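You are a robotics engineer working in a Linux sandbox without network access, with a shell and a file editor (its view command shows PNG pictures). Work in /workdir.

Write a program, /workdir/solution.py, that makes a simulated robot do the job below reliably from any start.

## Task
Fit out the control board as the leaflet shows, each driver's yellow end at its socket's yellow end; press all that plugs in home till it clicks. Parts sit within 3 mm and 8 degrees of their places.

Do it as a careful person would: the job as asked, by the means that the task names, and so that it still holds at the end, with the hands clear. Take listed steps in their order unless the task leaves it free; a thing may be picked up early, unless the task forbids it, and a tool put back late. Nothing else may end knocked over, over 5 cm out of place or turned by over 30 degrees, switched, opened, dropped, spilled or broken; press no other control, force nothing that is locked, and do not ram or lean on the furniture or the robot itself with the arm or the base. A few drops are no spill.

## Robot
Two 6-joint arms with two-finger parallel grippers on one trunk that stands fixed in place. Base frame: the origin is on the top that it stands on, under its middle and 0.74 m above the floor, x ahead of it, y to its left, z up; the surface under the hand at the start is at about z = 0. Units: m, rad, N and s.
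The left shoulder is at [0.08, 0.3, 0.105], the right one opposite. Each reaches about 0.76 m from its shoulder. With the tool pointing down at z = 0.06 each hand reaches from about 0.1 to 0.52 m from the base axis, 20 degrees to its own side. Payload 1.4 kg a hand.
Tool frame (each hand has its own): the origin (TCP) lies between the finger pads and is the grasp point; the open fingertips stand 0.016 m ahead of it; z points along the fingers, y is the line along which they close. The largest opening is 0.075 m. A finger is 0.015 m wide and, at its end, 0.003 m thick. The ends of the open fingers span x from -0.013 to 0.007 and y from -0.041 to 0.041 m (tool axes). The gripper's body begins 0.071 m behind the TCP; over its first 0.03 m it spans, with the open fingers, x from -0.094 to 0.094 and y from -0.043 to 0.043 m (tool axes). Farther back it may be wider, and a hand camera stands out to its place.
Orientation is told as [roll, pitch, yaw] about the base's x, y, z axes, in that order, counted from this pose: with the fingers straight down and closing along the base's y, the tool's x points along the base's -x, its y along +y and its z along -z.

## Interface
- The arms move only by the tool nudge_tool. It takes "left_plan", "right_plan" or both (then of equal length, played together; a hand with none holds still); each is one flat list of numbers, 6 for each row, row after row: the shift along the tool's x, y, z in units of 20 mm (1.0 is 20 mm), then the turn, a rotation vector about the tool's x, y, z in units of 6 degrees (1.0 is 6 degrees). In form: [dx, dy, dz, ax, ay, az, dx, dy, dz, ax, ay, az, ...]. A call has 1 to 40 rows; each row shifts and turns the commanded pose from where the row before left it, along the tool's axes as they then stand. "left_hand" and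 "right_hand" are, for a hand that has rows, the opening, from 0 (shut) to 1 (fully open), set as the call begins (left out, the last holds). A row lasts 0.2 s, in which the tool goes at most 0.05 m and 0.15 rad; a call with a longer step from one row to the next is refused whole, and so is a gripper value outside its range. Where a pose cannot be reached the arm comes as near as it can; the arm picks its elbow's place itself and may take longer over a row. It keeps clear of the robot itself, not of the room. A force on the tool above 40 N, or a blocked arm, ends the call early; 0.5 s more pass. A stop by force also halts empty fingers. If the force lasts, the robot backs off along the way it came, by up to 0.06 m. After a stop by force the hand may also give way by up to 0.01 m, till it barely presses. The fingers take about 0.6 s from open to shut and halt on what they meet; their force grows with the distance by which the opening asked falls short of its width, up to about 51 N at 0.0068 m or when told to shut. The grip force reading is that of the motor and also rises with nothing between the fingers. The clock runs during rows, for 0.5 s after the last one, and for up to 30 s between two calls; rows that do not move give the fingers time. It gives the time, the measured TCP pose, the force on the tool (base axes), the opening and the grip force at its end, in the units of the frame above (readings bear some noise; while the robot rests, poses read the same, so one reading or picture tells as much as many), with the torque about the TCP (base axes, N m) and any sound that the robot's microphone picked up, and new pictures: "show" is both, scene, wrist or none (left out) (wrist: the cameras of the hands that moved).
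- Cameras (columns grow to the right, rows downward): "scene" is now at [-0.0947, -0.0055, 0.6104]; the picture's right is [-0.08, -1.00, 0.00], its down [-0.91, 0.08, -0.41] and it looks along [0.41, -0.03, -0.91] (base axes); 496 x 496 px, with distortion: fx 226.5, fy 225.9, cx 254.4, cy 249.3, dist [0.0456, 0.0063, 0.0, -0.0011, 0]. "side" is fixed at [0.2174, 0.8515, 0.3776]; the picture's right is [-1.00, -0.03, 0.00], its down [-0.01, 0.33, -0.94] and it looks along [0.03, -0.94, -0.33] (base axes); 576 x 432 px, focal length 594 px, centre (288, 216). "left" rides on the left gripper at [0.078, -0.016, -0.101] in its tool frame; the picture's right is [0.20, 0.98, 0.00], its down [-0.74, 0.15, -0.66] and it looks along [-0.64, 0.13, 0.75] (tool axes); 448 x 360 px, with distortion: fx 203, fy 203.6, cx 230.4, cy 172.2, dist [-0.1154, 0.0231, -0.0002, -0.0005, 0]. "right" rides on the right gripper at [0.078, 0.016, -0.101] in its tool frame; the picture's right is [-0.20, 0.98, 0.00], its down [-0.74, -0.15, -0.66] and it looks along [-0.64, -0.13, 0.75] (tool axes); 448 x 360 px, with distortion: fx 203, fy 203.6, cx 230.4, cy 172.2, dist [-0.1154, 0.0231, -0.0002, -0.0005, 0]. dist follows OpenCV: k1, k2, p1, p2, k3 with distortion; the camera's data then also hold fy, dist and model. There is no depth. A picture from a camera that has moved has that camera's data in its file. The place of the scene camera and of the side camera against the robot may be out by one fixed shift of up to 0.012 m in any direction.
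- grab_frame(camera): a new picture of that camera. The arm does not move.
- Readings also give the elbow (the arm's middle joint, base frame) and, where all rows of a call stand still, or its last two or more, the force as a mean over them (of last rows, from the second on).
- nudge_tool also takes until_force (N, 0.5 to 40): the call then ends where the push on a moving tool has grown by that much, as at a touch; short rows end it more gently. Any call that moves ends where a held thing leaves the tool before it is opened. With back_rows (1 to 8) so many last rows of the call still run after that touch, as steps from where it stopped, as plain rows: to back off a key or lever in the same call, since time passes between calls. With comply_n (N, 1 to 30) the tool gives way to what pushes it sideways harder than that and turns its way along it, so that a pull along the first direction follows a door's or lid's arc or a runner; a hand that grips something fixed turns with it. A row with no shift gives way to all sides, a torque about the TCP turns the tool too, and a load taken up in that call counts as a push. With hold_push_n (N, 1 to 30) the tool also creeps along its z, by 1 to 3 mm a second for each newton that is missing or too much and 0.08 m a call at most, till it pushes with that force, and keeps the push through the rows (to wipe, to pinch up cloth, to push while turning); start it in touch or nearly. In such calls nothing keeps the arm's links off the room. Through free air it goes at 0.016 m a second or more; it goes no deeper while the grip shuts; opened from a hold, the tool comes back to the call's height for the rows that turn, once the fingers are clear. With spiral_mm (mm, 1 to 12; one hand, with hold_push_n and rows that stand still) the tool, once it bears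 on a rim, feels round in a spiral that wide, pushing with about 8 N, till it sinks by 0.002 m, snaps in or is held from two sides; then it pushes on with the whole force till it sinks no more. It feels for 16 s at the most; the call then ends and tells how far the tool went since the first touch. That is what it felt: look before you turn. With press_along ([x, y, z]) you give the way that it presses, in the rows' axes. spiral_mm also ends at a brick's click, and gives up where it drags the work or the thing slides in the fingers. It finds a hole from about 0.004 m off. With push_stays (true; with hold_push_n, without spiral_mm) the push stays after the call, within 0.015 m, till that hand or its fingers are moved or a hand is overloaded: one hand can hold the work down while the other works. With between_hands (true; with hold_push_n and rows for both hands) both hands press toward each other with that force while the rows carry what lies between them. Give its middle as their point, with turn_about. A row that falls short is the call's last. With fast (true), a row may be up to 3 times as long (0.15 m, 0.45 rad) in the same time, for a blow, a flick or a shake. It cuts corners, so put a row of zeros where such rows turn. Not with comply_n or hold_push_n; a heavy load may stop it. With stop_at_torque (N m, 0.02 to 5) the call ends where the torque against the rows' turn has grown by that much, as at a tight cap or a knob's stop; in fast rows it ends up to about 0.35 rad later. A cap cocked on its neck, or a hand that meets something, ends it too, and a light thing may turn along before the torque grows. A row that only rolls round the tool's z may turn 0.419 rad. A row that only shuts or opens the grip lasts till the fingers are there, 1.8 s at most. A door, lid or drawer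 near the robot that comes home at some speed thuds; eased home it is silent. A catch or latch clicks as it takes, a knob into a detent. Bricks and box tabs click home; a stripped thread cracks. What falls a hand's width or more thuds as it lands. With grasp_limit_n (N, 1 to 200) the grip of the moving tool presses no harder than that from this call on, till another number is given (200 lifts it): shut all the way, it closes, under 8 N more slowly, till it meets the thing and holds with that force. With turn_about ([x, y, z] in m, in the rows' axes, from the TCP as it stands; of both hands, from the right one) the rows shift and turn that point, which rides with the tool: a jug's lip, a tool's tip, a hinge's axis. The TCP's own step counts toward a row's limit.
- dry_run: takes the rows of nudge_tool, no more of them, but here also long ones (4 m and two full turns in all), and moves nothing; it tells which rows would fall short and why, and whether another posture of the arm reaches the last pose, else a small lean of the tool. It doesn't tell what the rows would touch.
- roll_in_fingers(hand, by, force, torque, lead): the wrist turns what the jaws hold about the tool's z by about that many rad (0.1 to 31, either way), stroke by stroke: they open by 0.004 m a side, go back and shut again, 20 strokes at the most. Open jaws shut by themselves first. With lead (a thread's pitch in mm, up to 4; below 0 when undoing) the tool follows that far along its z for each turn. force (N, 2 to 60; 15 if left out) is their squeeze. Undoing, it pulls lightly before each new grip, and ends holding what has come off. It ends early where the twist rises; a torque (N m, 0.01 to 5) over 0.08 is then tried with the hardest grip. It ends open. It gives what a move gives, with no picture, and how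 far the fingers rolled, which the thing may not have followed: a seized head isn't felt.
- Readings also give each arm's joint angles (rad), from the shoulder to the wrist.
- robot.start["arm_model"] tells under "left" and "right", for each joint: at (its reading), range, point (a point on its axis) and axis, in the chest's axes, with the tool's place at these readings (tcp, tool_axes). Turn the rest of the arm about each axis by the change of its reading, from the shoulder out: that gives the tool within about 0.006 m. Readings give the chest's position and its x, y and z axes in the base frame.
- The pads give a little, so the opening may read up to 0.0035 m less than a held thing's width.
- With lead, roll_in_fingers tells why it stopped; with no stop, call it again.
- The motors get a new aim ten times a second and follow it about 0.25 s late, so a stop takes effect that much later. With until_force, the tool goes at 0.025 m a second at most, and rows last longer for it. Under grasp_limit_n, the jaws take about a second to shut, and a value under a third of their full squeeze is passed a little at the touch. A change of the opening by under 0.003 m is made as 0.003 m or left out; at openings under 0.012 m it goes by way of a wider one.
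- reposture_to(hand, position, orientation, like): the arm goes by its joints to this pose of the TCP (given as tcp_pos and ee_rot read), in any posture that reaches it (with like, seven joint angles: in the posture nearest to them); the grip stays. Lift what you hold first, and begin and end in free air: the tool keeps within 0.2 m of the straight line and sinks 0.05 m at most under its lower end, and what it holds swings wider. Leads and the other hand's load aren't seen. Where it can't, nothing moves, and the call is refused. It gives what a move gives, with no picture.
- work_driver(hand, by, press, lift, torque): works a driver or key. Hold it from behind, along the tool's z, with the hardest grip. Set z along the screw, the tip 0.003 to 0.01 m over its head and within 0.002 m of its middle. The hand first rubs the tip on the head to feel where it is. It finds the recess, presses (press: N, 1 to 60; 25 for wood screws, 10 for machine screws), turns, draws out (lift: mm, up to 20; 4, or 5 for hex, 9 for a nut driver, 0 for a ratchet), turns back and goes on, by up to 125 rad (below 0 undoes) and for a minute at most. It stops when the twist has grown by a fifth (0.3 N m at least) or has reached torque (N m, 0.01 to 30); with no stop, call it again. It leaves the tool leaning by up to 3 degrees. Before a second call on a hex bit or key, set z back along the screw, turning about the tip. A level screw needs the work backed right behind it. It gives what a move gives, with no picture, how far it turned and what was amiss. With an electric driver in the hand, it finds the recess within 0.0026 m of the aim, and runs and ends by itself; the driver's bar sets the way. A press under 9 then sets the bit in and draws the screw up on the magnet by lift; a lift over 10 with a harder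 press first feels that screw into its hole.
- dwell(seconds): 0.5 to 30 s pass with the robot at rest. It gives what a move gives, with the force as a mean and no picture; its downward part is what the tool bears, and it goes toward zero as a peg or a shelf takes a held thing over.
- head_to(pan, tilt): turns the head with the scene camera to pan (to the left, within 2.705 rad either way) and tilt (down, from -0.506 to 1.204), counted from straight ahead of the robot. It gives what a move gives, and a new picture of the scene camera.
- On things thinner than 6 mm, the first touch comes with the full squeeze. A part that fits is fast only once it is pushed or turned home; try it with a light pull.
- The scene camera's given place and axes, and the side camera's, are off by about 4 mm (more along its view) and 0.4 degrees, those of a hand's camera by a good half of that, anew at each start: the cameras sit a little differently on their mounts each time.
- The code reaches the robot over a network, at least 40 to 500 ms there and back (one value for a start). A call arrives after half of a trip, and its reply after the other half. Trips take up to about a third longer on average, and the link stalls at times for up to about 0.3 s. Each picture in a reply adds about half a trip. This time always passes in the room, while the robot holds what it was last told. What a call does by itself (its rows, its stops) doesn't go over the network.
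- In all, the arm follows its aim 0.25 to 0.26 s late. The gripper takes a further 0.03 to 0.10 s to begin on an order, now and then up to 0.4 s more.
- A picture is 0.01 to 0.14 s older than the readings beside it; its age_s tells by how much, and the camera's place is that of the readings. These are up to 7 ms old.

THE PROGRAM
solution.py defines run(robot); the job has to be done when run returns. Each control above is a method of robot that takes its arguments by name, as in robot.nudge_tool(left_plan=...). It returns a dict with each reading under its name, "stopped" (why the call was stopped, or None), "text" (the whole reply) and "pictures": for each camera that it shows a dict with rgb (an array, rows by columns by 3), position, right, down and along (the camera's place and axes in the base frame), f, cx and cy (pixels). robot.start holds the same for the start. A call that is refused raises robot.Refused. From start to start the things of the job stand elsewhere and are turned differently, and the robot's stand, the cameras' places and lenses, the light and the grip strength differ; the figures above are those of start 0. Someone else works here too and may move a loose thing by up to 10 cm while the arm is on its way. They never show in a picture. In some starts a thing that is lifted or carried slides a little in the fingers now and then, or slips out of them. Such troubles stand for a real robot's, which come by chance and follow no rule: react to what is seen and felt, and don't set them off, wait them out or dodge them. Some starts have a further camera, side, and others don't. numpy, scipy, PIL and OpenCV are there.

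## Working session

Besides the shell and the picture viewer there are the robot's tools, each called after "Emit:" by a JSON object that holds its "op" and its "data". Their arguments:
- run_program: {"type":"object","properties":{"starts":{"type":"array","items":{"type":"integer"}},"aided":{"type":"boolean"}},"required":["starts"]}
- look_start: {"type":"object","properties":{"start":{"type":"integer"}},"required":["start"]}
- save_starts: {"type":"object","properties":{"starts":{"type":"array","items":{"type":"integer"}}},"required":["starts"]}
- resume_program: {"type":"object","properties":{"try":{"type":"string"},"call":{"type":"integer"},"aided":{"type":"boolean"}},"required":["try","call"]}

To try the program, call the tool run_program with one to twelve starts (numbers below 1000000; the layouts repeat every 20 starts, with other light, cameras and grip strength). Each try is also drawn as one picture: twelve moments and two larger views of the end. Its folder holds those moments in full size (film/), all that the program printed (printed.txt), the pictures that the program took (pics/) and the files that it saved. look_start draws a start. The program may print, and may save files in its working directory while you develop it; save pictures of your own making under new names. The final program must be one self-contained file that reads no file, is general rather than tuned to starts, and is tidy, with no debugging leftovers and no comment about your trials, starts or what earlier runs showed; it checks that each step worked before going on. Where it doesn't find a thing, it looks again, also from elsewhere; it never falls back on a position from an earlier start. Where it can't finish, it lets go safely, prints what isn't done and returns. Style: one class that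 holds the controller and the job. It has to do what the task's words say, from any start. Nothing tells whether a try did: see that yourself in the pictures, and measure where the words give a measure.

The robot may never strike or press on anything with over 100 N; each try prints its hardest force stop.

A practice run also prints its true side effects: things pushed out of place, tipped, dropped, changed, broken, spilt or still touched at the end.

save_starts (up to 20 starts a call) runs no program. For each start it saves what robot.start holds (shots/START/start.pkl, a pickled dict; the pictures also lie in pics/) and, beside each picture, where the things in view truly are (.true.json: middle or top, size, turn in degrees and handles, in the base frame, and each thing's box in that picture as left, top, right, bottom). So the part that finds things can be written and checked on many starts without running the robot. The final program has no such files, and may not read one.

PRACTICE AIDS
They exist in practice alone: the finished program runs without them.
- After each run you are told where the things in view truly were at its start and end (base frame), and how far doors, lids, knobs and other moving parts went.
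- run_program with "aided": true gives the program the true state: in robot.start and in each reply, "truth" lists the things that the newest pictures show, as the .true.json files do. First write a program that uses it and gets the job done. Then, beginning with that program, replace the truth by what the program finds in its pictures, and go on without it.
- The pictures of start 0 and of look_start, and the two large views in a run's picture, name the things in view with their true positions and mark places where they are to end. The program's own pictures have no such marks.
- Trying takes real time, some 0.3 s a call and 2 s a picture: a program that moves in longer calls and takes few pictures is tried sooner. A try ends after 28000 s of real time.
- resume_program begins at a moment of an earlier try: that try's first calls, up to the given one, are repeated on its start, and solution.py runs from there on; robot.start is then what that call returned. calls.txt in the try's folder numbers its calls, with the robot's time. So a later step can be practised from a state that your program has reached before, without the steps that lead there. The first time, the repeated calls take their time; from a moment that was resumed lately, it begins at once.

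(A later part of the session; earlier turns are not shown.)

```bash
cd /workdir; cat src/e_filter.py; cat src/c_models.py
```

```text
from d_vision import *


# ---------------------------------------------------------------- the controller and the job

# Errors of an arm in the filter's state: joint offsets, their drift with posture, sag per N m, camera mount, base.
OFFSET, DRIFT, SAG, MOUNT, BASE = (np.arange(k, min(k + 6, 27)) for k in range(0, 27, 6))
DRIFT_SIZE = 0.0025
ARM_ERRORS = np.r_[np.radians([0.8, 0.7, 0.9, 4, 2.2, 3.2]), [DRIFT_SIZE] * 6, np.array([1, 1, 1.5, 3, 5, 5]) * 1e-3,
                   [0.0028] * 3, [0.003] * 3, [0.0025] * 3]
USUAL_SAG = np.array([0, 0.5, 1.5, 3.5, 2, 0]) * 1e-3
FIRST = {'left': 0, 'right': 27, 'scene': 54, 'things': 60}
ON_TABLE = scatter([0.01, 0.01, 1e-4], [5e-4, 5e-4, 0.05])


def arm_scatter(hand):
    """Covariance of an arm's errors: whatever its joints' offsets are, its readings are nearly right at home."""
    home = joints_for(hand, pose(DOWN, [0.4, 0.3 * SIDE[hand], 0.12]))[0]
    mix = np.diag(ARM_ERRORS)
    mix[BASE, :6] = (tool_at(hand, home) - tool_at(hand, home + mix[:6, :6] / 100))[:, :3, 3].T * 100
    return mix @ mix.T


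class Setback(Exception):
    """A step did not work; the caller may try it again."""


class Job:
    """Holds what is known about the robot and the table, moves the arms and fits the parts."""

    def setup(self, robot):
        self.robot = robot
        self.rng = np.random.default_rng(0)
        self.lenses, self.lens, self.gains, self.things, self.shunned = {}, {}, {}, [], []
        self.state = np.zeros(FIRST['things'])
        self.cov = np.diag(np.r_[np.zeros(FIRST['scene']), [0.008] * 3, [0.007] * 3] ** 2)
        for hand in HANDS:
            cells = slice(FIRST[hand], FIRST[hand] + len(ARM_ERRORS))
            self.cov[cells, cells] = arm_scatter(hand)
        self.mounts = {h: inv(tool_reading(robot.start, h)) @ camera_reading(robot.start['pictures'][h]) for h in HANDS}
        self.q, self.opening, self.aims, self.fences, self.hints, self.clicks, self.backer = {}, {}, {}, [], [], 0, None
        self.balls = {hand: hand_balls(hand, (0.006, 0.014, 0.035)) for hand in HANDS}
        self.close_balls = {hand: hand_balls(hand, (0.004, 0.016, 0.05)) for hand in HANDS}
        self.note(robot.start)
        self.board, self.leaflet = self.add('control board', board_shape()), self.add('leaflet', leaflet_shape())
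        self.trays = {hand: self.add('parts board', parts_board_shape(hand)) for hand in HANDS}
        self.steps = leaflet_steps()
        self.parts = [self.add(step.shape.kind, step.shape) for step in self.steps]

    # ------------------------------------------------------------ the filter

    def add(self, name, shape, **more):
        thing = Record(name=name, shape=shape, X=None, holder=None, cells=np.arange(6) + len(self.state), **more)
        self.state, self.cov = np.pad(self.state, (0, 6)), np.pad(self.cov, (0, 6))
        self.things.append(thing)
        return thing

    def place(self, thing, X, cov, holder=None):
        """Starts the estimate of a thing anew, in the frame of the table or of the hand or board that holds it."""
        thing.X, thing.holder = X, holder
        self.cov[thing.cells], self.cov[:, thing.cells] = 0, 0
        self.loosen(thing, cov)

    def loosen(self, thing, cov):
        self.cov[np.ix_(thing.cells, thing.cells)] += cov

    def note(self, reply):
        """Takes in the readings of a reply."""
        self.reply = reply
        self.clicks += any(sound in str(reply.get('heard')) for sound in ('snap', 'click'))
        for hand in HANDS:
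            q = joints_for(hand, tool_reading(reply, hand))[0]
            moved = norm(q - self.q.get(hand, q))
            if moved > 0.002:
                kept, cells = 0.96 * np.exp(-moved / 0.8), FIRST[hand] + DRIFT
                self.state[cells] *= kept
                self.cov[cells] *= kept
                self.cov[:, cells] *= kept
                self.cov[cells, cells] += (1 - kept ** 2) * DRIFT_SIZE ** 2
            self.q[hand], self.opening[hand] = q, reply[hand + '_gripper_width']

    def joint_errors(self, hand, q, state):
        e = state[..., FIRST[hand]:]
        return e[..., OFFSET] + e[..., DRIFT] + (e[..., SAG] + USUAL_SAG) * gravity_torques(hand, q)

    def links(self, hand, q, state=None):
        """Where the links and the tool truly are at these joint readings."""
        state = self.state if state is None else state
        return shifted(link_frames(hand, q + self.joint_errors(hand, q, state)), state[..., None, FIRST[hand] + BASE])

    def tool(self, hand, state=None):
        return self.links(hand, self.q[hand], state)[..., -1, :, :]

    def joints(self, hand, M):
        """The joint readings at which the tool truly is at these poses, and their room to the limits."""
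        true, room = joints_for(hand, shifted(M, -self.state[FIRST[hand] + BASE]))
        q = true - self.joint_errors(hand, true - self.joint_errors(hand, true, self.state), self.state)
        return q, np.minimum(room, joint_room(q))

    def mount(self, hand, state):
        return twist(state[..., FIRST[hand] + MOUNT], self.mounts[hand][:3, 3]) @ self.mounts[hand]

    def camera(self, view, state=None):
        """The frame in which a measurement is made: that of a picture's camera, or the control board's for a touch."""
        state = self.state if state is None else state
        if view is self.board:
            return self.where(self.board, state)
        if view.name == 'scene':
            return twist(state[..., FIRST['scene']:FIRST['things']], view.given[:3, 3]) @ view.given
        return self.links(view.name, view.q[view.name], state)[..., -1, :, :] @ self.mount(view.name, state)

    def where(self, thing, state=None):
        """A thing's pose in the base frame."""
        X = thing.X
        if state is not None and len(thing.cells):
            X = twist(state[..., thing.cells], carry(X, thing.shape.middle)) @ X
        if thing.holder is None:
            return X
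        return (self.tool(thing.holder, state) if thing.holder in HANDS else self.where(self.board, state)) @ X

    def middle(self, thing):
        return carry(self.where(thing), thing.shape.middle)

    def belief(self, thing, view, state=None, pivot=None):
        """A thing's pose as a camera should see it, how that depends on the state, and how sure it is."""
        state = self.state if state is None else state
        cells = np.unique(np.r_[:FIRST['things'], self.board.cells, thing.cells])
        states = np.tile(state, (len(cells) + 1, 1))
        states[np.arange(len(cells)) + 1, cells] += 1e-4
        X = inv(self.camera(view, states)) @ self.where(thing, states)
        pivot = carry(X[0], thing.shape.middle) if pivot is None else pivot
        J = np.zeros((6, len(state)))
        J[:, cells] = gap(X[1:], X[0], pivot).T / 1e-4
        return Record(X=X[0], pivot=pivot, J=J, cov=J @ self.cov @ J.T + 1e-10 * np.eye(6))

    def fuse(self, thing, view, fit, pivot):
        """Updates the whole state with the fit of one thing in one picture."""
        state = self.state
        for _ in range(3):
            belief = self.belief(thing, view, state, pivot)
            miss = gap(fit.X, belief.X, pivot) + belief.J @ (state - self.state)
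            gain = self.cov @ belief.J.T @ np.linalg.inv(np.eye(6) + fit.info @ belief.cov)
            state = self.state + gain @ (fit.pull + fit.info @ miss)
        self.cov -= gain @ fit.info @ belief.J @ self.cov
        self.state, self.cov = state, (self.cov + self.cov.T) / 2
        for other in self.things:
            if other.X is not None:
                other.X = twist(state[other.cells], carry(other.X, other.shape.middle)) @ other.X
            state[other.cells] = 0

    # ------------------------------------------------------------ pictures

    def view_of(self, name, picture):
        """A picture at full and at half size."""
        views, rgb = [], picture['rgb'].astype(F32) * self.gains.get(name, F32(1))
        for k in (1, 2):
            optics = (picture['f'] / k, picture.get('fy', picture['f']) / k, (picture['cx'] + 0.5) / k - 0.5,
                      (picture['cy'] + 0.5) / k - 0.5, tuple(picture.get('dist', [0] * 5)), rgb.shape[1::-1])
            if optics not in self.lenses:
                self.lenses[optics] = lens_of(*optics)
            views.append(Record(name=name, rgb=rgb, lens=self.lenses[optics], blur=0.65 if k == 1 else 0.4,
                                given=camera_reading(picture), q=dict(self.q), opening=dict(self.opening),
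                                open=np.ones(rgb.shape[:2], F32)))
            rgb = halved(rgb)
        views[0].half, self.lens[name] = views[1], views[0].lens
        return views[0]

    def balance(self, name, picture):
        """Sets a camera's colour gains so that the wood in its picture has its usual colour."""
        view = self.masked(self.view_of(name, picture))
        px, shown = plan_pixels(view, self.camera(view), 0)
        near = (shown > 0.99)[60:-60, 35:190]
        rgb = cv2.remap(view.rgb, px, None, cv2.INTER_LINEAR)[60:-60, 35:190][near]
        wood = rgb[(rgb[:, 0] > 1.05 * rgb[:, 1]) & (rgb[:, 1] > 1.1 * rgb[:, 2]) & (rgb[:, 0] > 70)]
        self.gains[name] = (np.array(PAINT['wood']) / np.median(wood, 0)).astype(F32)

    def masked(self, view, thing=None, things=None):
        """The view with what the robot and known things cover marked as not open."""
        others = self.others(view, thing, things)
        keys, _ = render(view.half.lens, np.array([(0, 0), view.half.lens.size]), BACKDROP, np.eye(4), others)
        covered = cv2.dilate((keys == 1).astype(np.uint8), np.ones((3, 3), np.uint8))
        view.open = 1 - cv2.resize(covered.astype(F32), view.lens.size)
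        return view

    def arm_shapes(self, hand, view=None):
        """An arm and its hand as they stand now, or as they stood for a picture."""
        frames = self.links(hand, (view or self).q[hand])
        return list(zip(ARM_SHAPES, frames)) + [(hand_shape(hand, (view or self).opening[hand]), frames[-1])]

    def others(self, view, thing=None, things=None):
        """What may hide a thing in a picture, in the camera's frame."""
        shapes = [(t.shape, shifted(self.where(t), -0.003 * Z_AXIS * (t in self.trays.values())))
                  for t in (self.things if things is None else things) if t is not thing and t.X is not None]
        shapes += self.arm_shapes('left', view) + self.arm_shapes('right', view)
        into = inv(self.camera(view))
        return [(shape, into @ X) for shape, X in shapes]

    def sight_fingers(self, view):
        """Learns how the camera sits on its hand from the fingers in its picture."""
        hand = view.name
        fingers = Record(shape=hand_shape(hand, self.opening[hand]), X=np.eye(4), holder=hand, cells=np.arange(0))
        belief = self.belief(fingers, view)
        fit = align(view.half, fingers.shape, belief.X, [], belief, [(4, 10), (2, 8), (0.8, 4)])
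        fit = fit and align(view, fingers.shape, fit.X, [], belief, [(0, 6)])
        if fit:
            self.fuse(fingers, view, fit, belief.pivot)

    def sight_large(self, thing, view):
        """Measures the control board or a parts board in a picture; tells whether it is there, or None if little shows."""
        belief, others, shape = self.belief(thing, view), self.others(view, thing), thing.shape
        px, J = flow(view.lens, carry(belief.X, shape.marks), belief.pivot)
        shown = in_picture(view.lens, px, 5) & (carry(belief.X, shape.marks)[:, 2] > 0.03)
        if shown.sum() < 3:
            return None
        doubt = np.sqrt(np.einsum('nij,jk,nik->n', J, belief.cov, J)[shown].max())
        X = belief.X
        if doubt > 3:
            X = lock(view.half, shape, X, others, belief.cov, belief.pivot, int(min(doubt + 3, 26)))[0]
        X, agree, tried = lock(view, shape, X, others, belief.cov + scatter(0.001, 0.005), belief.pivot, 8)
        seen = agree >= min(5, 1 + len(shape.marks) // 4, 3 if doubt < 4 and 2 * agree >= tried else 5)
        glimpsed = thing is self.board and 2 < tried <= 8 and doubt < 6
        if seen or glimpsed:
            fit = align(view, shape, X, others, belief, [(0, 4)]) if seen else align(view, shape, belief.X, others, belief, [(1, 5), (0, 5)])
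        if not (seen or glimpsed) or not fit:
            if thing is self.board: self.log('large-no', thing.name, view.name, 'doubt', doubt, 'agree', agree, tried)
            return False if tried > 8 else None
        miss = gap(fit.X, belief.X, belief.pivot)
        surprise = miss @ np.linalg.solve(belief.cov, miss)
        self.log('large', thing.name, view.name, 'doubt', doubt, 'agree', agree, tried, 'cost', fit.cost, 'miss', miss * 1e3, 'chi', surprise)
        if not seen and (fit.cost > 1.25 or surprise > 8):
            return False
        self.loosen(thing, ON_TABLE / 10 * (surprise > 15))
        self.fuse(thing, view, fit, belief.pivot)
        return seen or None

    def log(self, *words):
        print(*[np.round(w, 2) if isinstance(w, (float, np.ndarray, np.floating)) else w for w in words], flush=True)
from b_shapes import *


# ---------------------------------------------------------------- the robot's own shape

# Cross-sections of a finger from its tip back: z, x from, x to, inner face, outer face.
FINGER = ((15.2, -3.4, 6.5, 0, 2.5), (13.7, -5.3, 6.9, 0, 2.8), (-7.5, -24.2, 6.8, 0.3, 6.4),
          (-22.3, -37.4, 7.1, 1.3, 11.1), (-47.3, -59.6, 7.1, 2.7, 21.8), (-57.3, -81, 6, 3.5, 27.1),
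          (-64, -92, 7, 3.5, 28))
TIP = np.array([1.5, 0, 15.2]) * MM


def hand_shape(hand, inner, outer=None):
    """A hand with its fingers at an opening, or with the room they sweep between two openings."""
    inner, outer = inner / MM / 2, (outer or inner) / MM / 2
    pieces = []
    for side in (-1, 1):
        cuts = [(z, x0, x1, *sorted((side * (inner + y0), side * (outer + y1)))) for z, x0, x1, y0, y1 in FINGER]
        pieces += [wedge(low, high, 'finger' if low[0] > -50 else 'unknown') for high, low in zip(cuts, cuts[1:])]
    body = [block((-96, 9), span(0, 2 * max(48, outer + 30)), (-100, -60)), block((-76, -12), (-32, 32), (-170, -100))]
    camera = [block((64, 98), span(-16 * SIDE[hand], 30), (-121, -87)),
              block((-12, 70), span(-8 * SIDE[hand], 28), (-135, -105))]
    return solid(pieces + body + camera, blunt=0.1)


def hand_balls(hand, steps):
    """Points on a shut hand with their radii, and the side to which each moves as it opens."""
    corners = hand_shape(hand, 0).corners
    groups = [([1], 0, -1), ([7], 0, 1), ([0], 0, -1), ([6], 0, 1), ([2, 3], 1, -1), ([8, 9], 1, 1),
              ([4], 2, -1), ([10], 2, 1), ([12, 13, 14, 15], 2, 0)]
    rows = [(*point, (0, 2 * MM, 5 * MM)[level], side)
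            for which, level, side in groups for point in skin(corners[which], steps[level])]
    rows = np.unique(np.round(rows, 4), axis=0)
    return Record(points=rows[:, :3], radii=rows[:, 3], sides=rows[:, 4:] * Y_AXIS / 2)


ARM_SHAPES = [solid([block((-48, 48), (-48, 48), (-105, 45))]), solid([block((-45, 45), (-42, 42), (-45, 305))]),
              solid([block((-55, 45), (-38, 38), (-40, 285))]), solid([block((-75, 45), (-42, 42), (-35, 110))])]
ARM_BALLS = [(1, (0.15, 0.21, 0.264), 0.05), (2, (0.07, 0.13, 0.19, 0.25), 0.042), (3, (0.037, 0.074), 0.045)]
STAND = solid([block((-120, 65), (-50, 50), (0, 700)), block((-120, 55), (-300, 300), (0, 125))]
              + [block((15, 105), span(y, 220), (0, 20)) for y in (-305, 305)]
              + [block((10, 110), span(y, 100), (0, 100)) for y in (-300, 300)])
TABLE = solid([block((-300, 1200), (-1200, 1200), (-300, 0))])
BACKDROP = solid([block((-9000, 9000), (-9000, 9000), (3000, 3100), 'wood')])


# ---------------------------------------------------------------- the things of the job

HALF_TURN = pose(np.diag([-1.0, -1.0, 1.0]))
DRIVER_SOCKETS, FUSE_HOLDERS = (-72, -36, 0, 36, 72), (-88, -56, -24)


def slot(x, y, width, length, top):
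    return block(span(x, width), span(y, length), (top - 1, top + 0.02), 'slot')


def board_shape():
    """The control board: x runs toward the extruder socket, y toward the terminals."""
    body = [block((-125, 125), (-85, 85), (0, 34), 'case'), block((-112.3, 112.3), (-72.2, 72.2), (38.4, 40), 'pcb'),
            block(span(22, 30.3), span(-43, 30.3), (40, 51.1), 'black'),
            block(span(72, 9.3), span(-43, 28.3), (40, 49.1), 'cream')]
    details = [slot(72, -43, 2.7, 22.2, 49.1), block(span(90, 13.35), (-85.02, -84), span(18, 5.5), 'slot')]
    details += [block(span(5.5 * k - 20, 2.8), (-85.02, -84), span(16, 17.1), 'slot') for k in range(12)]
    marks = [(10, -33, 51), (34, -33, 51), (72, -39, 49), (90, -85, 18), (-20, -85, 16), (40, -85, 16)]
    bounds = [block((-82, 82), (46, 70), (40, 51.1))]
    for x in DRIVER_SOCKETS:
        body += [block(span(x, 19.5), span(26, 27.4), (40, 49), 'black')]
        details += [slot(x - 6.35, 26, 2.9, 21.6, 49), slot(x + 6.35, 26, 2.9, 21.6, 49),
                    block(span(x, 19.54), span(38.2, 3.04), (40, 49.1), 'yellow'),
                    rod(x, 50, 3.55, (40, 49.2), 'black'), rod(x, 50, 3.55, (49.2, 49.5), 'white'),
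                    block(span(x, 18), span(65.5, 9), (40, 51.1), 'terminal')]
        marks += [(x, 42, 49), (x, 12, 49), (x, 65, 51)]
    for x in FUSE_HOLDERS:
        body += [block(span(x, 9.3), span(-43, 23.3), (40, 50.1), 'black')]
        details += [slot(x, -43, 2.9, 16.8, 50.1)]
        marks += [(x, -38, 50)]
    for x, width, length in ((-80, 7.8, 5.8), (-50, 11.8, 5.8), (-2, 15.8, 15.8), (44, 9.9, 7.9), (82, 14, 6)):
        details += [block(span(x, width), span(-13 if x == -80 else -12, length), (40, 41.7), 'black')]
        marks += [(x, -12, 42)]
    for s in (-1, 1):
        details += [block(span(s * 105, 10), (-70, 70), (-2.9, 0))]
        details += [rod(s * 102, 26, 5.5, (40, 43.1), 'steel'), rod(s * 102, 26, 2.3, (40, 59.5), 'steel'),
                    slot(22 + s * 8, -43, 2.9, 16.7, 51.1),
                    rod(s * 106, -66, 2.9, (40, 41), 'steel'), rod(s * 106, 66, 2.9, (40, 41), 'steel')]
        bounds += [block(span(s * 102, 6), span(26, 6), (40, 60))]
        marks += [(s * 102, 26, 43), (s * 112, -72, 40), (s * 112, 72, 40), (s * 125, -85, 34)]
    return solid(body + details, body + bounds, marks=np.array(marks) * MM, blunt=0.1)


def driver_shape(colour):
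    """Like every part: the plane z = 0 meets its seat, and it plugs in along -z."""
    body = [block(span(0, 15.2), span(0, 20.3), (2.5, 4.1), 'white'), block(span(0, 14), (5.3, 10), (4.1, 10), 'yellow')]
    details = [block(span(0, 10.4), (-10, 4), (4.1, 7.1), colour)]
    details += [block(span(k * 2.925, 1.3), (-10, 4), (4.1, 16), colour) for k in range(-2, 3)]
    bounds = [block(span(0, 13), (-10, 4), (4.1, 16))]
    for x in (-6.35, 6.35):
        body += [block(span(x, 2.5), span(0, 20.3), (0, 2.5), 'black')]
        details += [block(span(x, 0.64), span((k - 3.5) * 2.54, 0.64), (-6, 0), 'gold') for k in range(8)]
        bounds += [block(span(x, 0.64), span(0, 18.4), (-6, 0))]
    return solid(body + details, body + bounds, kind='driver', colour=colour, top=np.array([0, -1.5, 16]) * MM, twins=[np.eye(4)], plug=6 * MM, blunt=0.1,
                 ups=np.array([X_AXIS, -X_AXIS, Y_AXIS, -Y_AXIS, -Z_AXIS]))


def fuse_shape(colour):
    pieces = [block(span(0, 4), span(0, 18.5), (0, 10.5), colour), block(span(0, 5), span(0, 19), (10.5, 12.5), colour)]
    pieces += [block(span(0, 0.8), span(y, 5.2), (-7, 0), 'steel') for y in (-4.65, 4.65)]
    return solid(pieces, kind='fuse', colour=colour, twins=[np.eye(4), HALF_TURN], plug=7 * MM, blunt=0.1,
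                 ups=np.array([X_AXIS, -X_AXIS]))


def relay_shape():
    pieces = [block(span(0, 28), span(0, 28), (0, 25), 'orange')]
    pieces += [block(span(x, 0.8), span(y, 6.3), (-9, 0), 'steel') for x in (-8, 8) for y in (-4.3, 4.3)]
    return solid(pieces, kind='relay', colour='orange', twins=[np.eye(4), HALF_TURN], plug=9 * MM, blunt=0.1,
                 ups=np.r_[np.eye(3), -np.eye(3)])


def radio_shape():
    pieces = [block(span(0, 1.6), span(0, 25), (0, 22), 'purple'), block(span(0, 6), span(0, 25), (22, 32), 'purple'),
              block(span(0, 1.6), span(0, 21), (-6, 0), 'purple')]
    shield = block(span(0, 3), span(0, 16), (4, 20), 'shield')
    return solid(pieces + [shield], pieces, kind='radio', colour='purple', twins=[np.eye(4), HALF_TURN], plug=6 * MM, blunt=0.1,
                 ups=np.array([X_AXIS, -X_AXIS, Z_AXIS]))


def stick_shape():
    body, plug = (span(0, 18), span(0, 9), (0, 40)), block(span(0, 12), span(0, 4.5), (-12, 0), 'steel')
    return solid([bevelled(*body[:2], (-1.5, 40.5), 0.9, 'ivory'), plug], [block(*body), plug], kind='stick', colour='ivory',
                 twins=[np.eye(4), HALF_TURN], plug=12 * MM, blunt=0.1, ups=np.array([Y_AXIS, -Y_AXIS]))


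def bridge_shape():
    deck = [block(span(0, 220), span(0, 46), (30, 40), 'grey')]
    details = [rod(x, 0, 19, (29.98, 40.02), 'black', 16) for x in (-52, 0, 52)]
    details += [rod(x, 0, 5.5, (0, 30), 'grey') for x in (-102, 102)]
    legs = [block(span(x, 11), span(0, 11), (0, 30)) for x in (-102, 102)]
    return solid(deck + details, deck + legs, kind='bridge', colour='grey', twins=[np.eye(4), HALF_TURN], plug=16.4 * MM,
                 blunt=0.1, ups=np.array([Y_AXIS, -Y_AXIS, Z_AXIS, -Z_AXIS]))


def leaflet_steps():
    """What goes where on the control board, in the leaflet's order."""
    axis_driver = driver_shape('blue')
    rows = [(f'{name} driver', axis_driver, (x, 26, 49)) for name, x in zip(('X', 'Y', 'Z1', 'Z2'), DRIVER_SOCKETS)]
    rows += [('extruder driver', driver_shape('red'), (DRIVER_SOCKETS[-1], 26, 49))]
    rows += [(f'{amps} A fuse', fuse_shape(colour), (x, -43, 50.1))
             for amps, colour, x in zip((10, 15, 30), ('scarlet', 'blue', 'green'), FUSE_HOLDERS)]
    rows += [('relay', relay_shape(), (22, -43, 51.1)), ('radio card', radio_shape(), (72, -43, 49.1)),
             ('memory stick', stick_shape(), (90, -85, 18)), ('fan bridge', bridge_shape(), (0, 26, 43.1))]
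    return [Record(name=name, shape=shape, part=None, presses=0, shifts=0, seat=pose(spin(X_AXIS, np.pi / 2 * (shape.kind == 'stick')), np.array(at) * MM))
            for name, shape, at in rows]


def holder(x, y, width, length, top, slots, long):
    return [block(span(x, width), span(y, length), (9, top), 'pink')] + [slot(x + s, y, 2.9, long, top) for s in slots]


def parts_board_shape(hand):
    """The board with foam holders on one hand's side, its y axis pointing away from the robot."""
    if hand == 'left':
        groups = [holder(x, y, 22.5, 29.3, 19, (-6.35, 6.35), 21.6) for x, y in ((-65, -75), (0, -75), (65, -75), (0, 0))]
        groups += [holder(-40, 75, 30.5, 30.5, 20, (-8, 8), 16.7), holder(55, 60, 12, 29, 19, (0,), 22),
                   [block(span(-65, 29.3), span(0, 22.5), (9, 19), 'pink'), slot(-65, -6.35, 21.6, 2.9, 19),
                    slot(-65, 6.35, 21.6, 2.9, 19)]]
    else:
        groups = [holder(x, -75, 12.5, 25.5, 20, (0,), 16.8) for x in (-80, -30, 20)]
        groups += [[block(span(x, 4), span(55, 4), (9, 12), 'black')] for x in (-102, 102)]
    plate = block(span(0, 210 if hand == 'left' else 250), (-120, 120), (0, 9), 'ply')
    marks = np.r_[[g[0].verts[4:].mean(0) for g in groups], plate.verts[4:]]
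    rest = [block(span(80, 12), (-78, -48), (9, 15))] * (hand == 'right')
    return solid([plate] + sum(groups, rest), [plate] + rest + [g[0] for g in groups], marks=marks, blunt=0.25)


def leaflet_shape():
    """The leaflet leans back from its foot, which runs along its y axis."""
    return solid([wedge((0, 0, 193, -210, 210), (267, 186, 195, -210, 210))])


LEAFLET_FOOT = solid([block((0, 30), (-212, 212), (0, 1), 'paper'), block((-20, 0), (-240, 240), (0, 1), 'wood'),
                      block((0, 30), (-245, -222), (0, 1), 'wood'), block((0, 30), (222, 245), (0, 1), 'wood')])
```

```bash
cd /workdir; cat src/h_parts.py; cat src/g_survey.py
```

```text
from g_survey import *

SIGNS = dict(blue=1, red=1, scarlet=1, green=1, orange=1, purple=1, yellow=1, black=0.5, ivory=0.25)
QUARTER_TURNS = turn_of((spin(Z_AXIS, np.arange(4)[:, None] * np.pi / 2) @ facing(np.r_[np.eye(3), -np.eye(3)])).reshape(-1, 3, 3))
BEDS = [PAINT[name] for name in ('wood', 'grain', 'ply', 'pink')]
BOARD_BEDS = BEDS + [PAINT[name] for name in ('pcb', 'terminal', 'black', 'case', 'yellow', 'cream', 'steel')]


def lying(shape, X):
    """How like a pose is to one in which the shape usually lies, from 0 to 1."""
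    return max(0, (shape.ups @ X[2, :3]).max()) ** 20


def alike(a, b):
    return a.shape is b.shape and any(norm(turn_of((inv(a.X) @ b.X @ twin)[:3, :3])) < 0.5 for twin in a.shape.twins)


def distinct(ideas):
    """The best idea of each sort, the best first."""
    ideas = sorted(ideas, key=lambda idea: -idea.value)
    return [idea for k, idea in enumerate(ideas) if not any(alike(idea, better) for better in ideas[:k])]


class Job(Job):
    # ------------------------------------------------------------ finding the parts

    def aboard(self, spot):
        """Whether a spot lies over the control board."""
        return bool((abs(carry(inv(self.board.X), spot)[:2]) < (0.125, 0.085)).all())

    def known(self, aboard):
        """The things whose place is known, but for those on which parts are looked for."""
        return [t for t in self.things if t.X is not None and t not in [*self.trays.values()] + [self.board] * aboard]

    def marked(self, view, aboard):
        """The view with the signs of unknown parts on the table, or on the control board."""
        signs = np.clip(evidence(view.rgb, list(SIGNS), BOARD_BEDS if aboard else BEDS) - 0.5, 0, 1)
        view.signs = (signs * np.array([*SIGNS.values()], F32)).max(-1) * self.masked(view, things=self.known(aboard)).open
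        return view

    def shot(self, view, spot, thing=None, radius=0.028):
        into = inv(self.camera(view))
        return Record(view=view, into=into, others=self.others(view, thing), grain=carry(into, spot)[2] / view.lens.f / MM,
                      grounds=[*grounds_round(view, carry(into, spot), radius), PAINT['pink']])

    def centred(self, views, spot):
        """The middle of what all pictures show near a spot."""
        steps = np.arange(-0.03, 0.031, 0.003)
        grid = np.stack(np.meshgrid(spot[0] + steps, spot[1] + steps, steps + 0.031 + 0.04 * self.aboard(spot)), -1).reshape(21, -1, 3)
        mass = 1
        for view in views:
            px = pixels(view.lens, carry(inv(self.camera(view)), grid)).astype(F32)
            mass = mass * (0.02 + cv2.remap(blur(np.minimum(view.signs, 0.7), 1), px, None, cv2.INTER_LINEAR))
        for _ in range(6):
            weight = mass * np.exp(-(norm(grid - spot) / 0.02) ** 2)
            spot = np.tensordot(weight, grid) / weight.sum()
        return spot

    def worth(self, shots, shape, poses, reach=0):
        """The evidence for a shape in mm2 a picture, and the poses shifted to where it is best."""
        total, moved = 0, []
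        for shot, X in zip(shots, poses):
            Y, value, _ = merit(shot.view, shape, shot.into @ X, shot.others, shot.grounds, reach)
            total += value * shot.grain ** 2
            moved.append(inv(shot.into) @ Y)
        return total / len(shots), moved

    def placed(self, shots, shape, X):
        """An idea of what lies where: a turned shape, shifted onto the pictures."""
        value, poses = self.worth(shots, shape, [X] * len(shots), 5)
        middles = carry(np.array(poses), shape.middle)
        rays = unit(middles - [inv(shot.into)[:3, 3] for shot in shots])
        across = 1.02 * np.eye(3) - rays[:, :, None] * rays[:, None]
        middle = np.linalg.solve(across.sum(0), np.einsum('nij,nj->i', across, middles))
        return Record(value=value * len(shots) + 150 * lying(shape, X), shape=shape, X=shifted(poses[0], middle - middles[0]))

    def refined(self, shots, idea, softs=(1.2,) * 4 + (0.5,) * 3 + (0,) * 4, flat=False):
        """An idea fitted closely, and rated by its colours, its edges and how flat it lies."""
        shape, X, edges = idea.shape, idea.X, 0
        if flat:
            up = X[:3, :3] @ shape.ups[np.argmax(shape.ups @ X[2, :3])]
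            X = twist(np.r_[0, 0, 0, np.cross(up, Z_AXIS)], carry(X, shape.middle)) @ X
        X, poses, cov = align_all(shots, shape, X, softs, 0.002 if flat else 0.4)
        for shot, Y in zip(shots, poses):
            middle = carry(shot.into @ Y, shape.middle)
            fit = compare(shot.view, shape, shot.into @ Y, shot.others, middle, 0)
            edges += fit.edges * shot.grain if fit else 0
        colour = self.worth(shots, shape, poses)[0]
        return Record(value=colour * len(shots) + 0.4 * edges + 150 * lying(shape, X), shape=shape, X=X, colour=colour, edges=edges)

    def recognise(self, views, spot, shapes):
        """What lies at the spot, and by how much that idea beats any other."""
        spot = self.centred(views, spot)
        shots = [self.shot(view, spot) for view in views]
        ideas = [self.placed(shots, shape, inv(shot.into) @ X) for shape in shapes for shot in shots[-2:]
                 for X in guesses(shot.view, shape, carry(shot.into, spot), shot.grounds, shot.into[:3, 2], 3)]
        ideas = distinct([self.refined(shots, idea) for idea in distinct(ideas)[:5]])
        best = ideas[0]
        turned = [self.placed(shots, shape, best.X @ twist(np.r_[0, 0, 0, turn], shape.core))
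                  for shape in shapes if shape.kind == best.shape.kind for turn in QUARTER_TURNS]
        ideas = distinct(ideas + [self.refined(shots, idea) for idea in distinct(turned)[:7] if not alike(idea, best)])
        ideas = distinct(ideas + [self.refined(shots, ideas[0], [0.5] * 3 + [0] * 7, flat) for flat in (False, True)])
        ideas[0].lead = ideas[0].value - max([0] + [idea.value for idea in ideas[1:]])
        ideas[0].ideas = ideas
        return ideas[0]

    def floors(self, *more):
        return joined([walls_of(TABLE, np.eye(4))] + [walls_of(t.shape, t.X) for t in (*self.trays.values(), *more)])

    def lay(self, part, X):
        """Takes a part to lie at a pose, at the height at which it rests on what is under it."""
        shape, lifts = part.shape, np.arange(-0.003, 0.007, 0.00025)
        if shape.kind == 'stick' and X[2, 1] < 0:
            X = X @ HALF_TURN
        middle, points = carry(X, shape.middle), carry(X, shape.skin[(shape.skin[:, 2] >= 0) | (X[2, 2] < 0.9)])
        points = middle + (points - middle) * (1 if shape.kind == 'bridge' else [0.7, 0.7, 1])
        clear = clearance(self.floors(self.board), points + lifts[:, None, None] * Z_AXIS) > -0.0001
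        rests = clear[-1] and not clear[0]
        self.place(part, shifted(X, rests * lifts[clear.argmax()] * Z_AXIS),
                   scatter([0.002, 0.002, 0.0007 if rests else 0.002], np.array([0.04, 0.04, 0.06]) * min(1, 0.04 / shape.radius)))

    def forget(self, part):
        """Gives up the estimate of a part; the search for it will begin where it was."""
        self.hints.append(self.middle(part))
        part.X = part.holder = None

    def find_bridge(self, bridge, views):
        """Finds the bridge, however it lies, in pictures from above."""
        shape, paints = bridge.shape, ['grey', 'black']
        plan = self.plan(views, 0.033, paints, BEDS) * self.area()[..., None]
        found = [plan_search(plan, shape, paints, np.arange(45) * np.pi / 22.5, spin(X_AXIS, roll))[0][1]
                 for roll in np.arange(5) * np.pi / 4]
        spot = np.median(carry(np.array(found), shape.middle), 0)
        shots = [Record(view=view, into=inv(self.camera(view)), others=self.others(view, bridge), grounds=BEDS, grain=1)
                 for view in views]
        shots = sorted(shots, key=lambda shot: -self.worth([shot], shape, found[:1], 10)[0])[:3]
        ideas = [self.refined(shots, self.placed(shots, shape, shifted(X, 0.004 * Z_AXIS)), [3] * 5 + [1.5] * 5 + [0.5] * 5)
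                 for X in found]
        best = max(ideas, key=lambda idea: idea.value)
        self.log('bridge', [int(i.value) for i in ideas], best.X[:3, 3], best.X[2, :3])
        if best.value > 1000:
            self.lay(bridge, best.X)

    def area(self):
        """The cells of the plan where parts may lie."""
        return (PLAN_X > 0.125) & (PLAN_X < 0.64) & (abs(PLAN_Y - self.board.X[1, 3]) < 0.56)

    def blobs(self, views, aboard):
        """Spots on the table, or on the control board, where the pictures show something unknown; the clearest first."""
        maps, strength, height = [self.marked(view, aboard).signs for view in views], 0, 0
        for level in (0.047, 0.057, 0.07) if aboard else (0.005, 0.015, 0.025, 0.04):
            total, weight = 0, 0.5
            for view, signs in zip(views, maps):
                px, shown = plan_pixels(view, self.camera(view), level)
                total, weight = total + cv2.remap(signs, px, None, cv2.INTER_LINEAR) * shown, weight + shown
            mean = blur((total / weight).astype(F32), 1.3) * self.area()
            height, strength = np.where(mean > strength, level, height), np.maximum(mean, strength)
        peaks = np.flatnonzero((strength == cv2.dilate(strength, np.ones((9, 9), np.uint8))) & (strength > 0.05))
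        peaks = peaks[np.argsort(-strength.flat[peaks])]
        spots = np.c_[PLAN_X.flat[peaks], PLAN_Y.flat[peaks], height.flat[peaks]]
        return [spot for spot in spots if self.aboard(spot) == aboard and self.vacant(spot)]

    def vacant(self, spot):
        """Whether a spot lies clear of all that is known."""
        known = joined([walls_of(t.shape, self.where(t)) for t in self.known(self.aboard(spot))])
        return clearance(known, spot + np.outer([0, 0.008], Z_AXIS)) > 0.008

    def identify(self, spot):
        """Looks at a spot from several sides till it is clear which of the missing parts lies there, and how."""
        hand, aboard, views, sides, idea = HANDS[int(spot[1] < 0)], self.aboard(spot), [], [], None
        missing = {id(part.shape): part for part in self.parts if part.X is None and part.shape.kind != 'bridge'}

        def cost(side, far):
            if not sides:
                return 1.5 * (1 - side[:, 2]) + 8 * far
            total = 3 * np.maximum((side @ np.array(sides).T).max(1) - 0.55, 0) + 4 * np.maximum(0.5 - side[:, 2], 0) + 8 * far
            return total - (abs(side @ idea.X[:3, 0]) if idea else 0)

        self.rest(OTHER[hand])
        for _ in range(4):
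            sides.append(self.viewpoint(hand, spot, 0.11, 0.19, cost))
            views.append(self.snap(hand))
            for thing in (self.board, self.trays[hand]):
                self.sight_large(thing, views[-1])
            view = self.marked(views[-1], aboard)
            seen = carry(inv(self.camera(view)), spot)
            near = crop(view.signs, window_of(view.lens, seen[None], 0.022 * view.lens.f / seen[2]))
            if near.sum() * (seen[2] / view.lens.f / MM) ** 2 < 25:
                return
            if len(views) > 1:
                idea = self.recognise(views, spot, [part.shape for part in missing.values()])
                self.log('idea', spot * 1e3, len(views), idea.shape.kind, idea.shape.colour, int(idea.value), int(idea.lead), idea.X[2, :3])
                if idea.value < 90 * len(views):
                    return
                spot = carry(idea.X, idea.shape.middle)
                if idea.lead > 120 and idea.value > 200 * len(views):
                    break
        if idea.value > 120 * len(views):
            self.lay(missing[id(idea.shape)], idea.X)

    def examine(self, spots):
        """Identifies what lies at these spots, as long as parts are missing."""
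        while spots and any(part.X is None for part in self.parts[:-1]):
            spot = spots.pop(0)
            self.fence_in(0, [other for other in spots[:12] if norm(other - spot) > 0.03])
            with suppress(Setback):
                self.identify(spot)
            spots = [other for other in spots if self.vacant(other)]
        self.fence_in(0)

    def find_parts(self, shape):
        """Looks for the parts whose place is not known, till one more of this shape is found."""
        def missing():
            return sum(part.X is None and part.shape is shape for part in self.parts)

        before, hints, self.hints = missing(), self.hints, []
        self.examine([spot for spot in hints if spot[2] < 0.04 + 0.05 * self.aboard(spot)])
        if missing() < before:
            return
        views, bridge = self.survey(), self.parts[-1]
        if bridge.X is None:
            self.find_bridge(bridge, views)
        self.examine(self.blobs(views, False)[:24])
        if missing() >= before:
            self.examine(self.blobs(views, True)[:4])
        if missing() >= before:
            self.forget_loose()
            raise Setback(f'the {shape.colour} {shape.kind} is not found')
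from f_motion import *

GROUNDS = [PAINT[name] for name in ('wood', 'grain', 'ply', 'paper')]
PLAN_X, PLAN_Y = np.meshgrid(*map(np.arange, PLAN_LOW, PLAN_HIGH, [PLAN_CELL] * 2))


class Job(Job):
    # ------------------------------------------------------------ looking round

    def snap(self, name):
        """A new picture from a camera at rest."""
        if name == 'scene':
            return self.view_of(name, self.robot.grab_frame(camera=name)['pictures'][name])
        return self.view_of(name, self.nudge(name, show='wrist')['pictures'][name])

    def plan(self, views, height, paints, grounds=GROUNDS):
        return plan_of([(view, self.camera(view)) for view in views], height, paints, grounds)

    def find_board(self, view):
        """Searches a whole picture for the control board; tells whether it was found."""
        paints, before = ['pcb', 'black', 'yellow', 'case'], (self.board.X, self.cov.copy())
        plan = self.plan([self.masked(view, things=[self.leaflet])], 0.046, paints)
        for _, X in plan_search(plan, self.board.shape, paints, np.arange(60) * np.pi / 30)[:4]:
            self.place(self.board, X, ON_TABLE)
            if self.sight_large(self.board, view):
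                return True
        self.board.X, self.cov = before
        return False

    def sight_board(self, view):
        """Measures the control board in a picture; if it has been moved, it is searched for and the step is given up."""
        seen = self.sight_large(self.board, view)
        if seen is False:
            before, scene = carry(self.board.X, self.board.shape.marks), view if view.name == 'scene' else self.snap('scene')
            if not self.sight_large(self.board, scene) and (self.find_board(scene) or self.find_board(view)):
                if norm(carry(self.board.X, self.board.shape.marks) - before).max() > 0.004:
                    self.trying = None
                    raise Setback('the control board has been moved')
        return seen

    def find_leaflet(self, view):
        plan = np.clip(3 * self.plan([self.masked(view, self.leaflet)], 0, ['paper'], GROUNDS[:3]), -1, 1)
        plan[PLAN_X < self.board.X[0, 3] + 0.06] = 0
        found = plan_search(np.concatenate([plan, -plan], -1), LEAFLET_FOOT, ['paper', 'wood'], np.radians(np.arange(-20, 21, 2)))
        self.place(self.leaflet, shifted(found[0][1], -0.008 * X_AXIS), 0)

    def from_above(self, hand, spot):
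        """A picture of a spot on the table from well above."""
        self.viewpoint(hand, np.array([*spot, 0.035]), 0.22, 0.32, lambda side, far: 4 * (1 - side[:, 2]) + 3 * far)
        return self.snap(hand)

    def overview(self, hand):
        """Pictures that cover a hand's side of the table; the arm is calibrated on the control board meanwhile."""
        views = [self.from_above(hand, self.board.X[:2, 3])]
        self.sight_board(views[0])
        for x, out in ((0.2, 0.17), (0.42, 0.2), (0.42, 0.38), (0.22, 0.38)):
            views.append(self.from_above(hand, self.rng.normal((x, self.board.X[1, 3] + SIDE[hand] * out), 0.01)))
            self.sight_large(self.board, views[-1])
        return [self.masked(view, things=[self.board, self.leaflet]) for view in views]

    def find_tray(self, hand, views):
        """Finds a parts board by its pink holders."""
        tray = self.trays[hand]
        plan = self.plan(views, 0.018, ['pink', 'ply'], [PAINT[name] for name in ('wood', 'grain', 'paper', 'orange', 'scarlet')])
        plan[..., 0] = 4 * np.maximum(plan[..., 0] - np.maximum(plan[..., 1], 0), -0.2)
        plan[..., 1] = 0.3 * np.clip(plan[..., 1], -0.3, 0.3)
        plan[SIDE[hand] * (PLAN_Y - self.board.X[1, 3]) < 0] = 0
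        found = plan_search(plan, tray.shape, ['pink', 'ply'], np.radians(np.arange(-120, -59, 2)))
        if tray.X is not None and norm(carry(found[0][1], tray.shape.marks) - carry(tray.X, tray.shape.marks)).max() > 0.025:
            self.forget_loose()
        self.place(tray, found[0][1], ON_TABLE)

    def forget_loose(self):
        for part in self.parts:
            if part.holder is None:
                part.X = None

    def fence_in(self, tall, spots=()):
        """Keeps the arms over the table, above a height while it is unknown what stands there, and off some spots."""
        y = self.board.X[1, 3] / MM
        walls = [block((-300, 900), (y - 900, y - 640), (0, 900)), block((-300, 900), (y + 640, y + 900), (0, 900))]
        walls += [block(span(spot[0] / MM, 28), span(spot[1] / MM, 28), (0, 45)) for spot in spots]
        self.fences = [(solid(walls + [block((130, 800), (-900, 900), (-10, tall / MM))]), np.eye(4))]

    def first_look(self):
        """Sets the cameras' colours and finds the control board and the leaflet; tells whether it could."""
        for name in ('scene', *HANDS):
            self.balance(name, self.robot.start['pictures'][name])
        scene = self.view_of('scene', self.robot.start['pictures']['scene'])
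        for pan, tilt in ((0, 1.0), (0.3, 1.1), (-0.3, 1.1), (0, 1.15)):
            if self.find_board(scene):
                self.find_leaflet(scene)
                return True
            scene = self.view_of('scene', self.robot.head_to(pan=pan, tilt=tilt)['pictures']['scene'])
        return False

    def survey(self):
        """Pictures of the whole table, in which the parts boards are found."""
        self.fence_in(0.065)
        for hand in HANDS:
            self.rest(hand)
        sweep = [self.masked(self.snap('scene'), things=[self.board, self.leaflet])]
        for hand in HANDS:
            views = self.overview(hand)
            mean = dict(self.reply['pictures'][hand], rgb=np.mean([view.rgb for view in views], 0) / self.gains[hand])
            self.sight_fingers(self.view_of(hand, mean))
            self.find_tray(hand, views + sweep[:1])
            for view in views:
                self.sight_large(self.trays[hand], view)
            sweep += views
            self.rest(hand)
        self.fence_in(0)
        return sweep
```

```bash
cd /workdir/dev; cat notes.sh rng.sh wrapper_full.py; cat t81.py; cat sub.py; ls
```

```text
#!/bin/bash
# notes.sh run pattern
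grep -a "$2" /workdir/runs/$1/notes.txt | sed 's/np.float64//g; s/\(\.[0-9][0-9]\)[0-9]*/\1/g; s/  */ /g; s/\[ /[/g' | cut -c1-${3:-170}
#!/bin/bash
# rng.sh run lo hi [exclude] [width]
awk -v a=$2 -v b=$3 '$2>=a && $2<=b' /workdir/runs/$1/notes.txt | grep -av "${4:-large}" | sed 's/np.float64//g; s/\(\.[0-9][0-9]\)[0-9]*/\1/g; s/  */ /g; s/\[ /[/g' | cut -c1-${5:-170}
import sys,os,shutil
if not os.path.exists('src'): shutil.copytree('/workdir/src','src',ignore=shutil.ignore_patterns('__pycache__'))
sys.path[:0]=['/workdir/dev']
from rec import *
sys.path.insert(0,os.path.abspath('src'))
from l_job import *
import resource
class Enough(BaseException): pass
def run(robot):
    cv2.setNumThreads(1); robot=Recorder(robot); j=Job(); j.setup(robot); logger(j); shower(j); events(j); fit=j.fit; log=j.log; n=[0]
    def fit_saved(step):
        if step.part is None:
            save(j,f'job_{robot.n}.pkl'); j.log('STEP',step.name); fit(step)
    def counted(*w):
        log(*w); n[0]+=w[0]=='SETBACK'
        if w[0]=='SETBACK' and not isinstance(w[1],Setback): import traceback; log('BUG',traceback.format_exc())
        if n[0]>26 or j.reply["time_s"]>3000 or os.path.exists('/workdir/STOP'): raise Enough
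    j.fit=fit_saved; j.log=counted
    try: j.work()
    except Enough: print('cut short')
    save(j,'job_end.pkl')
    print('cpu %d s, %d MB'%(time.process_time(),resource.getrusage(0).ru_maxrss/1024))
from rec import *
import glob,subprocess
run=sys.argv[1]
N=[l.split() for l in open(f'/workdir/runs/{run}/notes.txt',errors='ignore')]
first=[int(w[1]) for w in N if w[2:4]==['STEP','radio']]
if not first: sys.exit()
class Done(BaseException): pass
def hook(j,*w):
    if w[0]=='shut':
        from l_job import gap,inv,pose,MM,HALF_TURN,norm,turn_of
        p=j.parts[9]; H=j.trays['left'].X@pose(p=np.array([55,60,19])*MM); T=j.tool(w[1])@inv(j.trying[1])
        j.off=min((gap(inv(H)@T@t,np.eye(4),np.zeros(3)) for t in p.shape.twins),key=lambda g:norm(g[3:]))
    if w[0]=='part' and w[1]=='radio' and w[2] in('left','right'):
        from l_job import solid,block,span,merit,inv,PAINT,BEDS
        h=w[2]; view=j.view_of(h,j.reply['pictures'][h]); p=j.parts[9]
        F=solid([block(span(0,12),span(0,29),(-10,0),'pink')])
        X=inv(j.camera(view))@j.where(p)
        _,v,a=merit(view,F,X,j.others(view,things=[p]),BEDS[:3],2)
        tray=j.sight_large(j.trays['left'],view)
        print(run,j.robot.n,'pink %.2f area %d'%(v/a,a),'tray',tray,'grasp off holder',j.off*1e3); raise Done
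try: rerun(run,first[0],hook)
except Done: pass
def sub(path,a,b,n=1):
    path='/workdir/'+path; s=open(path).read(); assert a in s,(path,a); open(path,'w').write(s.replace(a,b,n))
def between(path,a,b,new):
    path='/workdir/'+path; s=open(path).read(); i=s.index(a); k=s.index(b,i) if b else len(s); open(path,'w').write(s[:i]+new+s[k:])
__pycache__
armerr.py
armerr2.py
base.py
bfit.pkl
bfit2.pkl
bfit4.pkl
bposes.pkl
cams4.pkl
clicks.py
dry.py
e1.py
e2.py
e3.py
fake.py
fitb.py
fitb2.py
fitb3.py
fitb4.py
fitf.py
fitf2.py
fitp.py
fits10.pkl
fitt.py
fref.pkl
lean.py
looks.py
masks.pkl
models.py
mont.py
notes.sh
pposes.pkl
prep11.py
prep12.py
rec.py
rect.py
replay4.py
rng.sh
shapefit.py
sol_main.py
src_023
sub.py
surv.py
t1.py
t10.py
t11.py
t12.py
t13.py
t14.py
t15.py
t16.py
t17.py
t18.py
t19.py
t2.py
t20.py
t21.py
t22.py
t23.py
t24.py
t25.py
t26.py
t27.py
t28.py
t29.py
t3.py
t30.py
t31.py
t32.py
t33.py
t34.py
t35.py
t36.py
t37.py
t38.py
t39.py
t4.py
t40.py
t41.py
t42.py
t43.py
t44.py
t45.py
t46.py
t47.py
t48.py
t49.py
t5.py
t50.py
t51.py
t52.py
t53.py
t54.py
t55.py
t56.py
t57.py
t58.py
t59.py
t6.py
t60.py
t61.py
t62.py
t63.py
t64.py
t65.py
t66.py
t67.py
t68.py
t69.py
t7.py
t70.py
t71.py
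t8.py
t80.py
t81.py
t82.py
t83.py
t9.py
tcoarse.py
tcol.py
tfake.py
tfing.py
tleaf.py
tour.py
tplan.py
vis.py
wrapper_full.py
wrapper_some.py
```

```bash
cd /workdir/dev; ./notes.sh 025_start92 'STEP\|SETBACK\|PLAN\|FELT\|hold\|END' 150 | sed -n '/STEP memory/,$p' | head -90
```

```text
1594 1043 STEP memory stick
1594 1043 PLAN memory stick 6.02 ['right', 'left', 'right'] [0.36 0.22 3.41]
1622 1064 PLAN memory stick 5.98 ['right', 'left', 'right'] [0.28 0.22 3.39]
1654 1085 SETBACK the left hand is held off the stick
1655 1087 PLAN memory stick 7.42 ['right', 'left', 'right'] [0.28 0.6 3.35]
1697 1115 PLAN memory stick 6.31 ['left', 'right'] [0.2 3.69]
1729 1137 PLAN memory stick 6.66 ['right', 'left', 'right'] [0.64 0.6 3.4 ]
1744 1144 SETBACK the left hand has no room to take the stick
1744 1145 PLAN memory stick 4.5 ['right'] [4.5]
1766 1152 hold left 0.47 [0.09 0.09 0.03]
1782 1162 SETBACK the stick sits askew in the fingers
1786 1166 PLAN memory stick 8.42 ['right'] [8.42]
1811 1178 hold left 0.45 [0.09 0.09 0.03]
1827 1189 SETBACK the stick sits askew in the fingers
1861 1203 PLAN memory stick 3.92 ['right'] [3.92]
1893 1223 PLAN memory stick 3.46 ['right'] [3.46]
1912 1231 hold left 0.47 [0.09 0.09 0.04]
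1933 1244 SETBACK the stick sits askew in the fingers
1937 1248 PLAN memory stick 7.19 ['right'] [7.19]
1959 1260 hold left 0.46 [0.09 0.09 0.04]
1960 1261 SETBACK the left hand finds no clear way
1962 1263 PLAN memory stick 8.52 ['right', 'left'] [0.64 5.75]
2006 1288 SETBACK the left hand has missed the stick
2006 1289 PLAN memory stick 9.64 ['right', 'left', 'right'] [0.64 0.65 4.67]
2055 1314 PLAN memory stick 9.51 ['left', 'right', 'left'] [0.25 1.08 6.17]
2099 1341 PLAN memory stick 7.15 ['right', 'left', 'right'] [0.28 0.64 4.09]
2140 1368 PLAN memory stick 5.68 ['left', 'right'] [0.24 4.34]
2183 1395 PLAN memory stick 4.23 ['right'] [4.23]
2203 1405 hold left 0.44 [0.09 0.09 0.04]
2219 1416 SETBACK the stick sits askew in the fingers
2260 1433 PLAN memory stick 6.74 ['left', 'right'] [2.29 2.84]
2290 1453 SETBACK the left hand has missed the stick
2298 1458 PLAN memory stick 5.1 ['left', 'right'] [0.77 3.34]
2330 1478 PLAN memory stick 8.74 ['left', 'right', 'left'] [0.28 0.26 6.14]
2382 1505 PLAN memory stick 5.86 ['right', 'left', 'right'] [0.26 0.64 2.81]
2423 1532 PLAN memory stick 4.41 ['left', 'right'] [0.24 2.82]
2456 1553 SETBACK the right hand is held off the stick
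2458 1556 PLAN memory stick 7.17 ['left', 'right'] [0.24 5.93]
2487 1573 SETBACK the right hand is held off the stick
2489 1576 PLAN memory stick 9.49 ['left', 'right', 'left'] [0.24 1.08 6.15]
2526 1598 SETBACK the right hand is held off the stick
2555 1611 PLAN memory stick 4.8 ['left', 'right'] [0.95 2.85]
2593 1632 PLAN memory stick 8.43 ['left', 'right', 'left'] [0.68 0.28 5.45]
2638 1659 PLAN memory stick 5.51 ['right', 'left', 'right'] [0.28 0.24 2.85]
2677 1684 PLAN memory stick 4.29 ['left', 'right'] [0.24 2.92]
2718 1711 PLAN memory stick 2.61 ['right'] [2.61]
2740 1722 hold left 0.44 [0.1 0.1 0.03]
2757 1733 SETBACK the stick sits askew in the fingers
2760 1737 PLAN memory stick 6.27 ['right'] [6.27]
2782 1745 hold left 0.41 [0.09 0.1 0.03]
2802 1757 SETBACK the stick sits askew in the fingers
2805 1761 STEP memory stick
2805 1761 PLAN memory stick 2.65 ['right'] [2.65]
2826 1770 hold left 0.45 [0.09 0.09 0.03]
2843 1782 SETBACK the stick sits askew in the fingers
2846 1786 PLAN memory stick 6.47 ['right'] [6.47]
2870 1798 hold left 0.44 [0.09 0.09 0.03]
2890 1811 SETBACK the stick sits askew in the fingers
2893 1815 PLAN memory stick 8.23 ['right', 'left', 'right'] [0.35 0.26 4.1 ]
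2900 1817 SETBACK the left hand falls short of its goal
2901 1819 PLAN memory stick 10.07 ['right', 'left', 'right'] [0.35 0.64 6.42]
2949 1845 PLAN memory stick 7.76 ['left', 'right'] [0.24 6.52]
2986 1872 PLAN memory stick 6.1 ['right'] [6.1]
```

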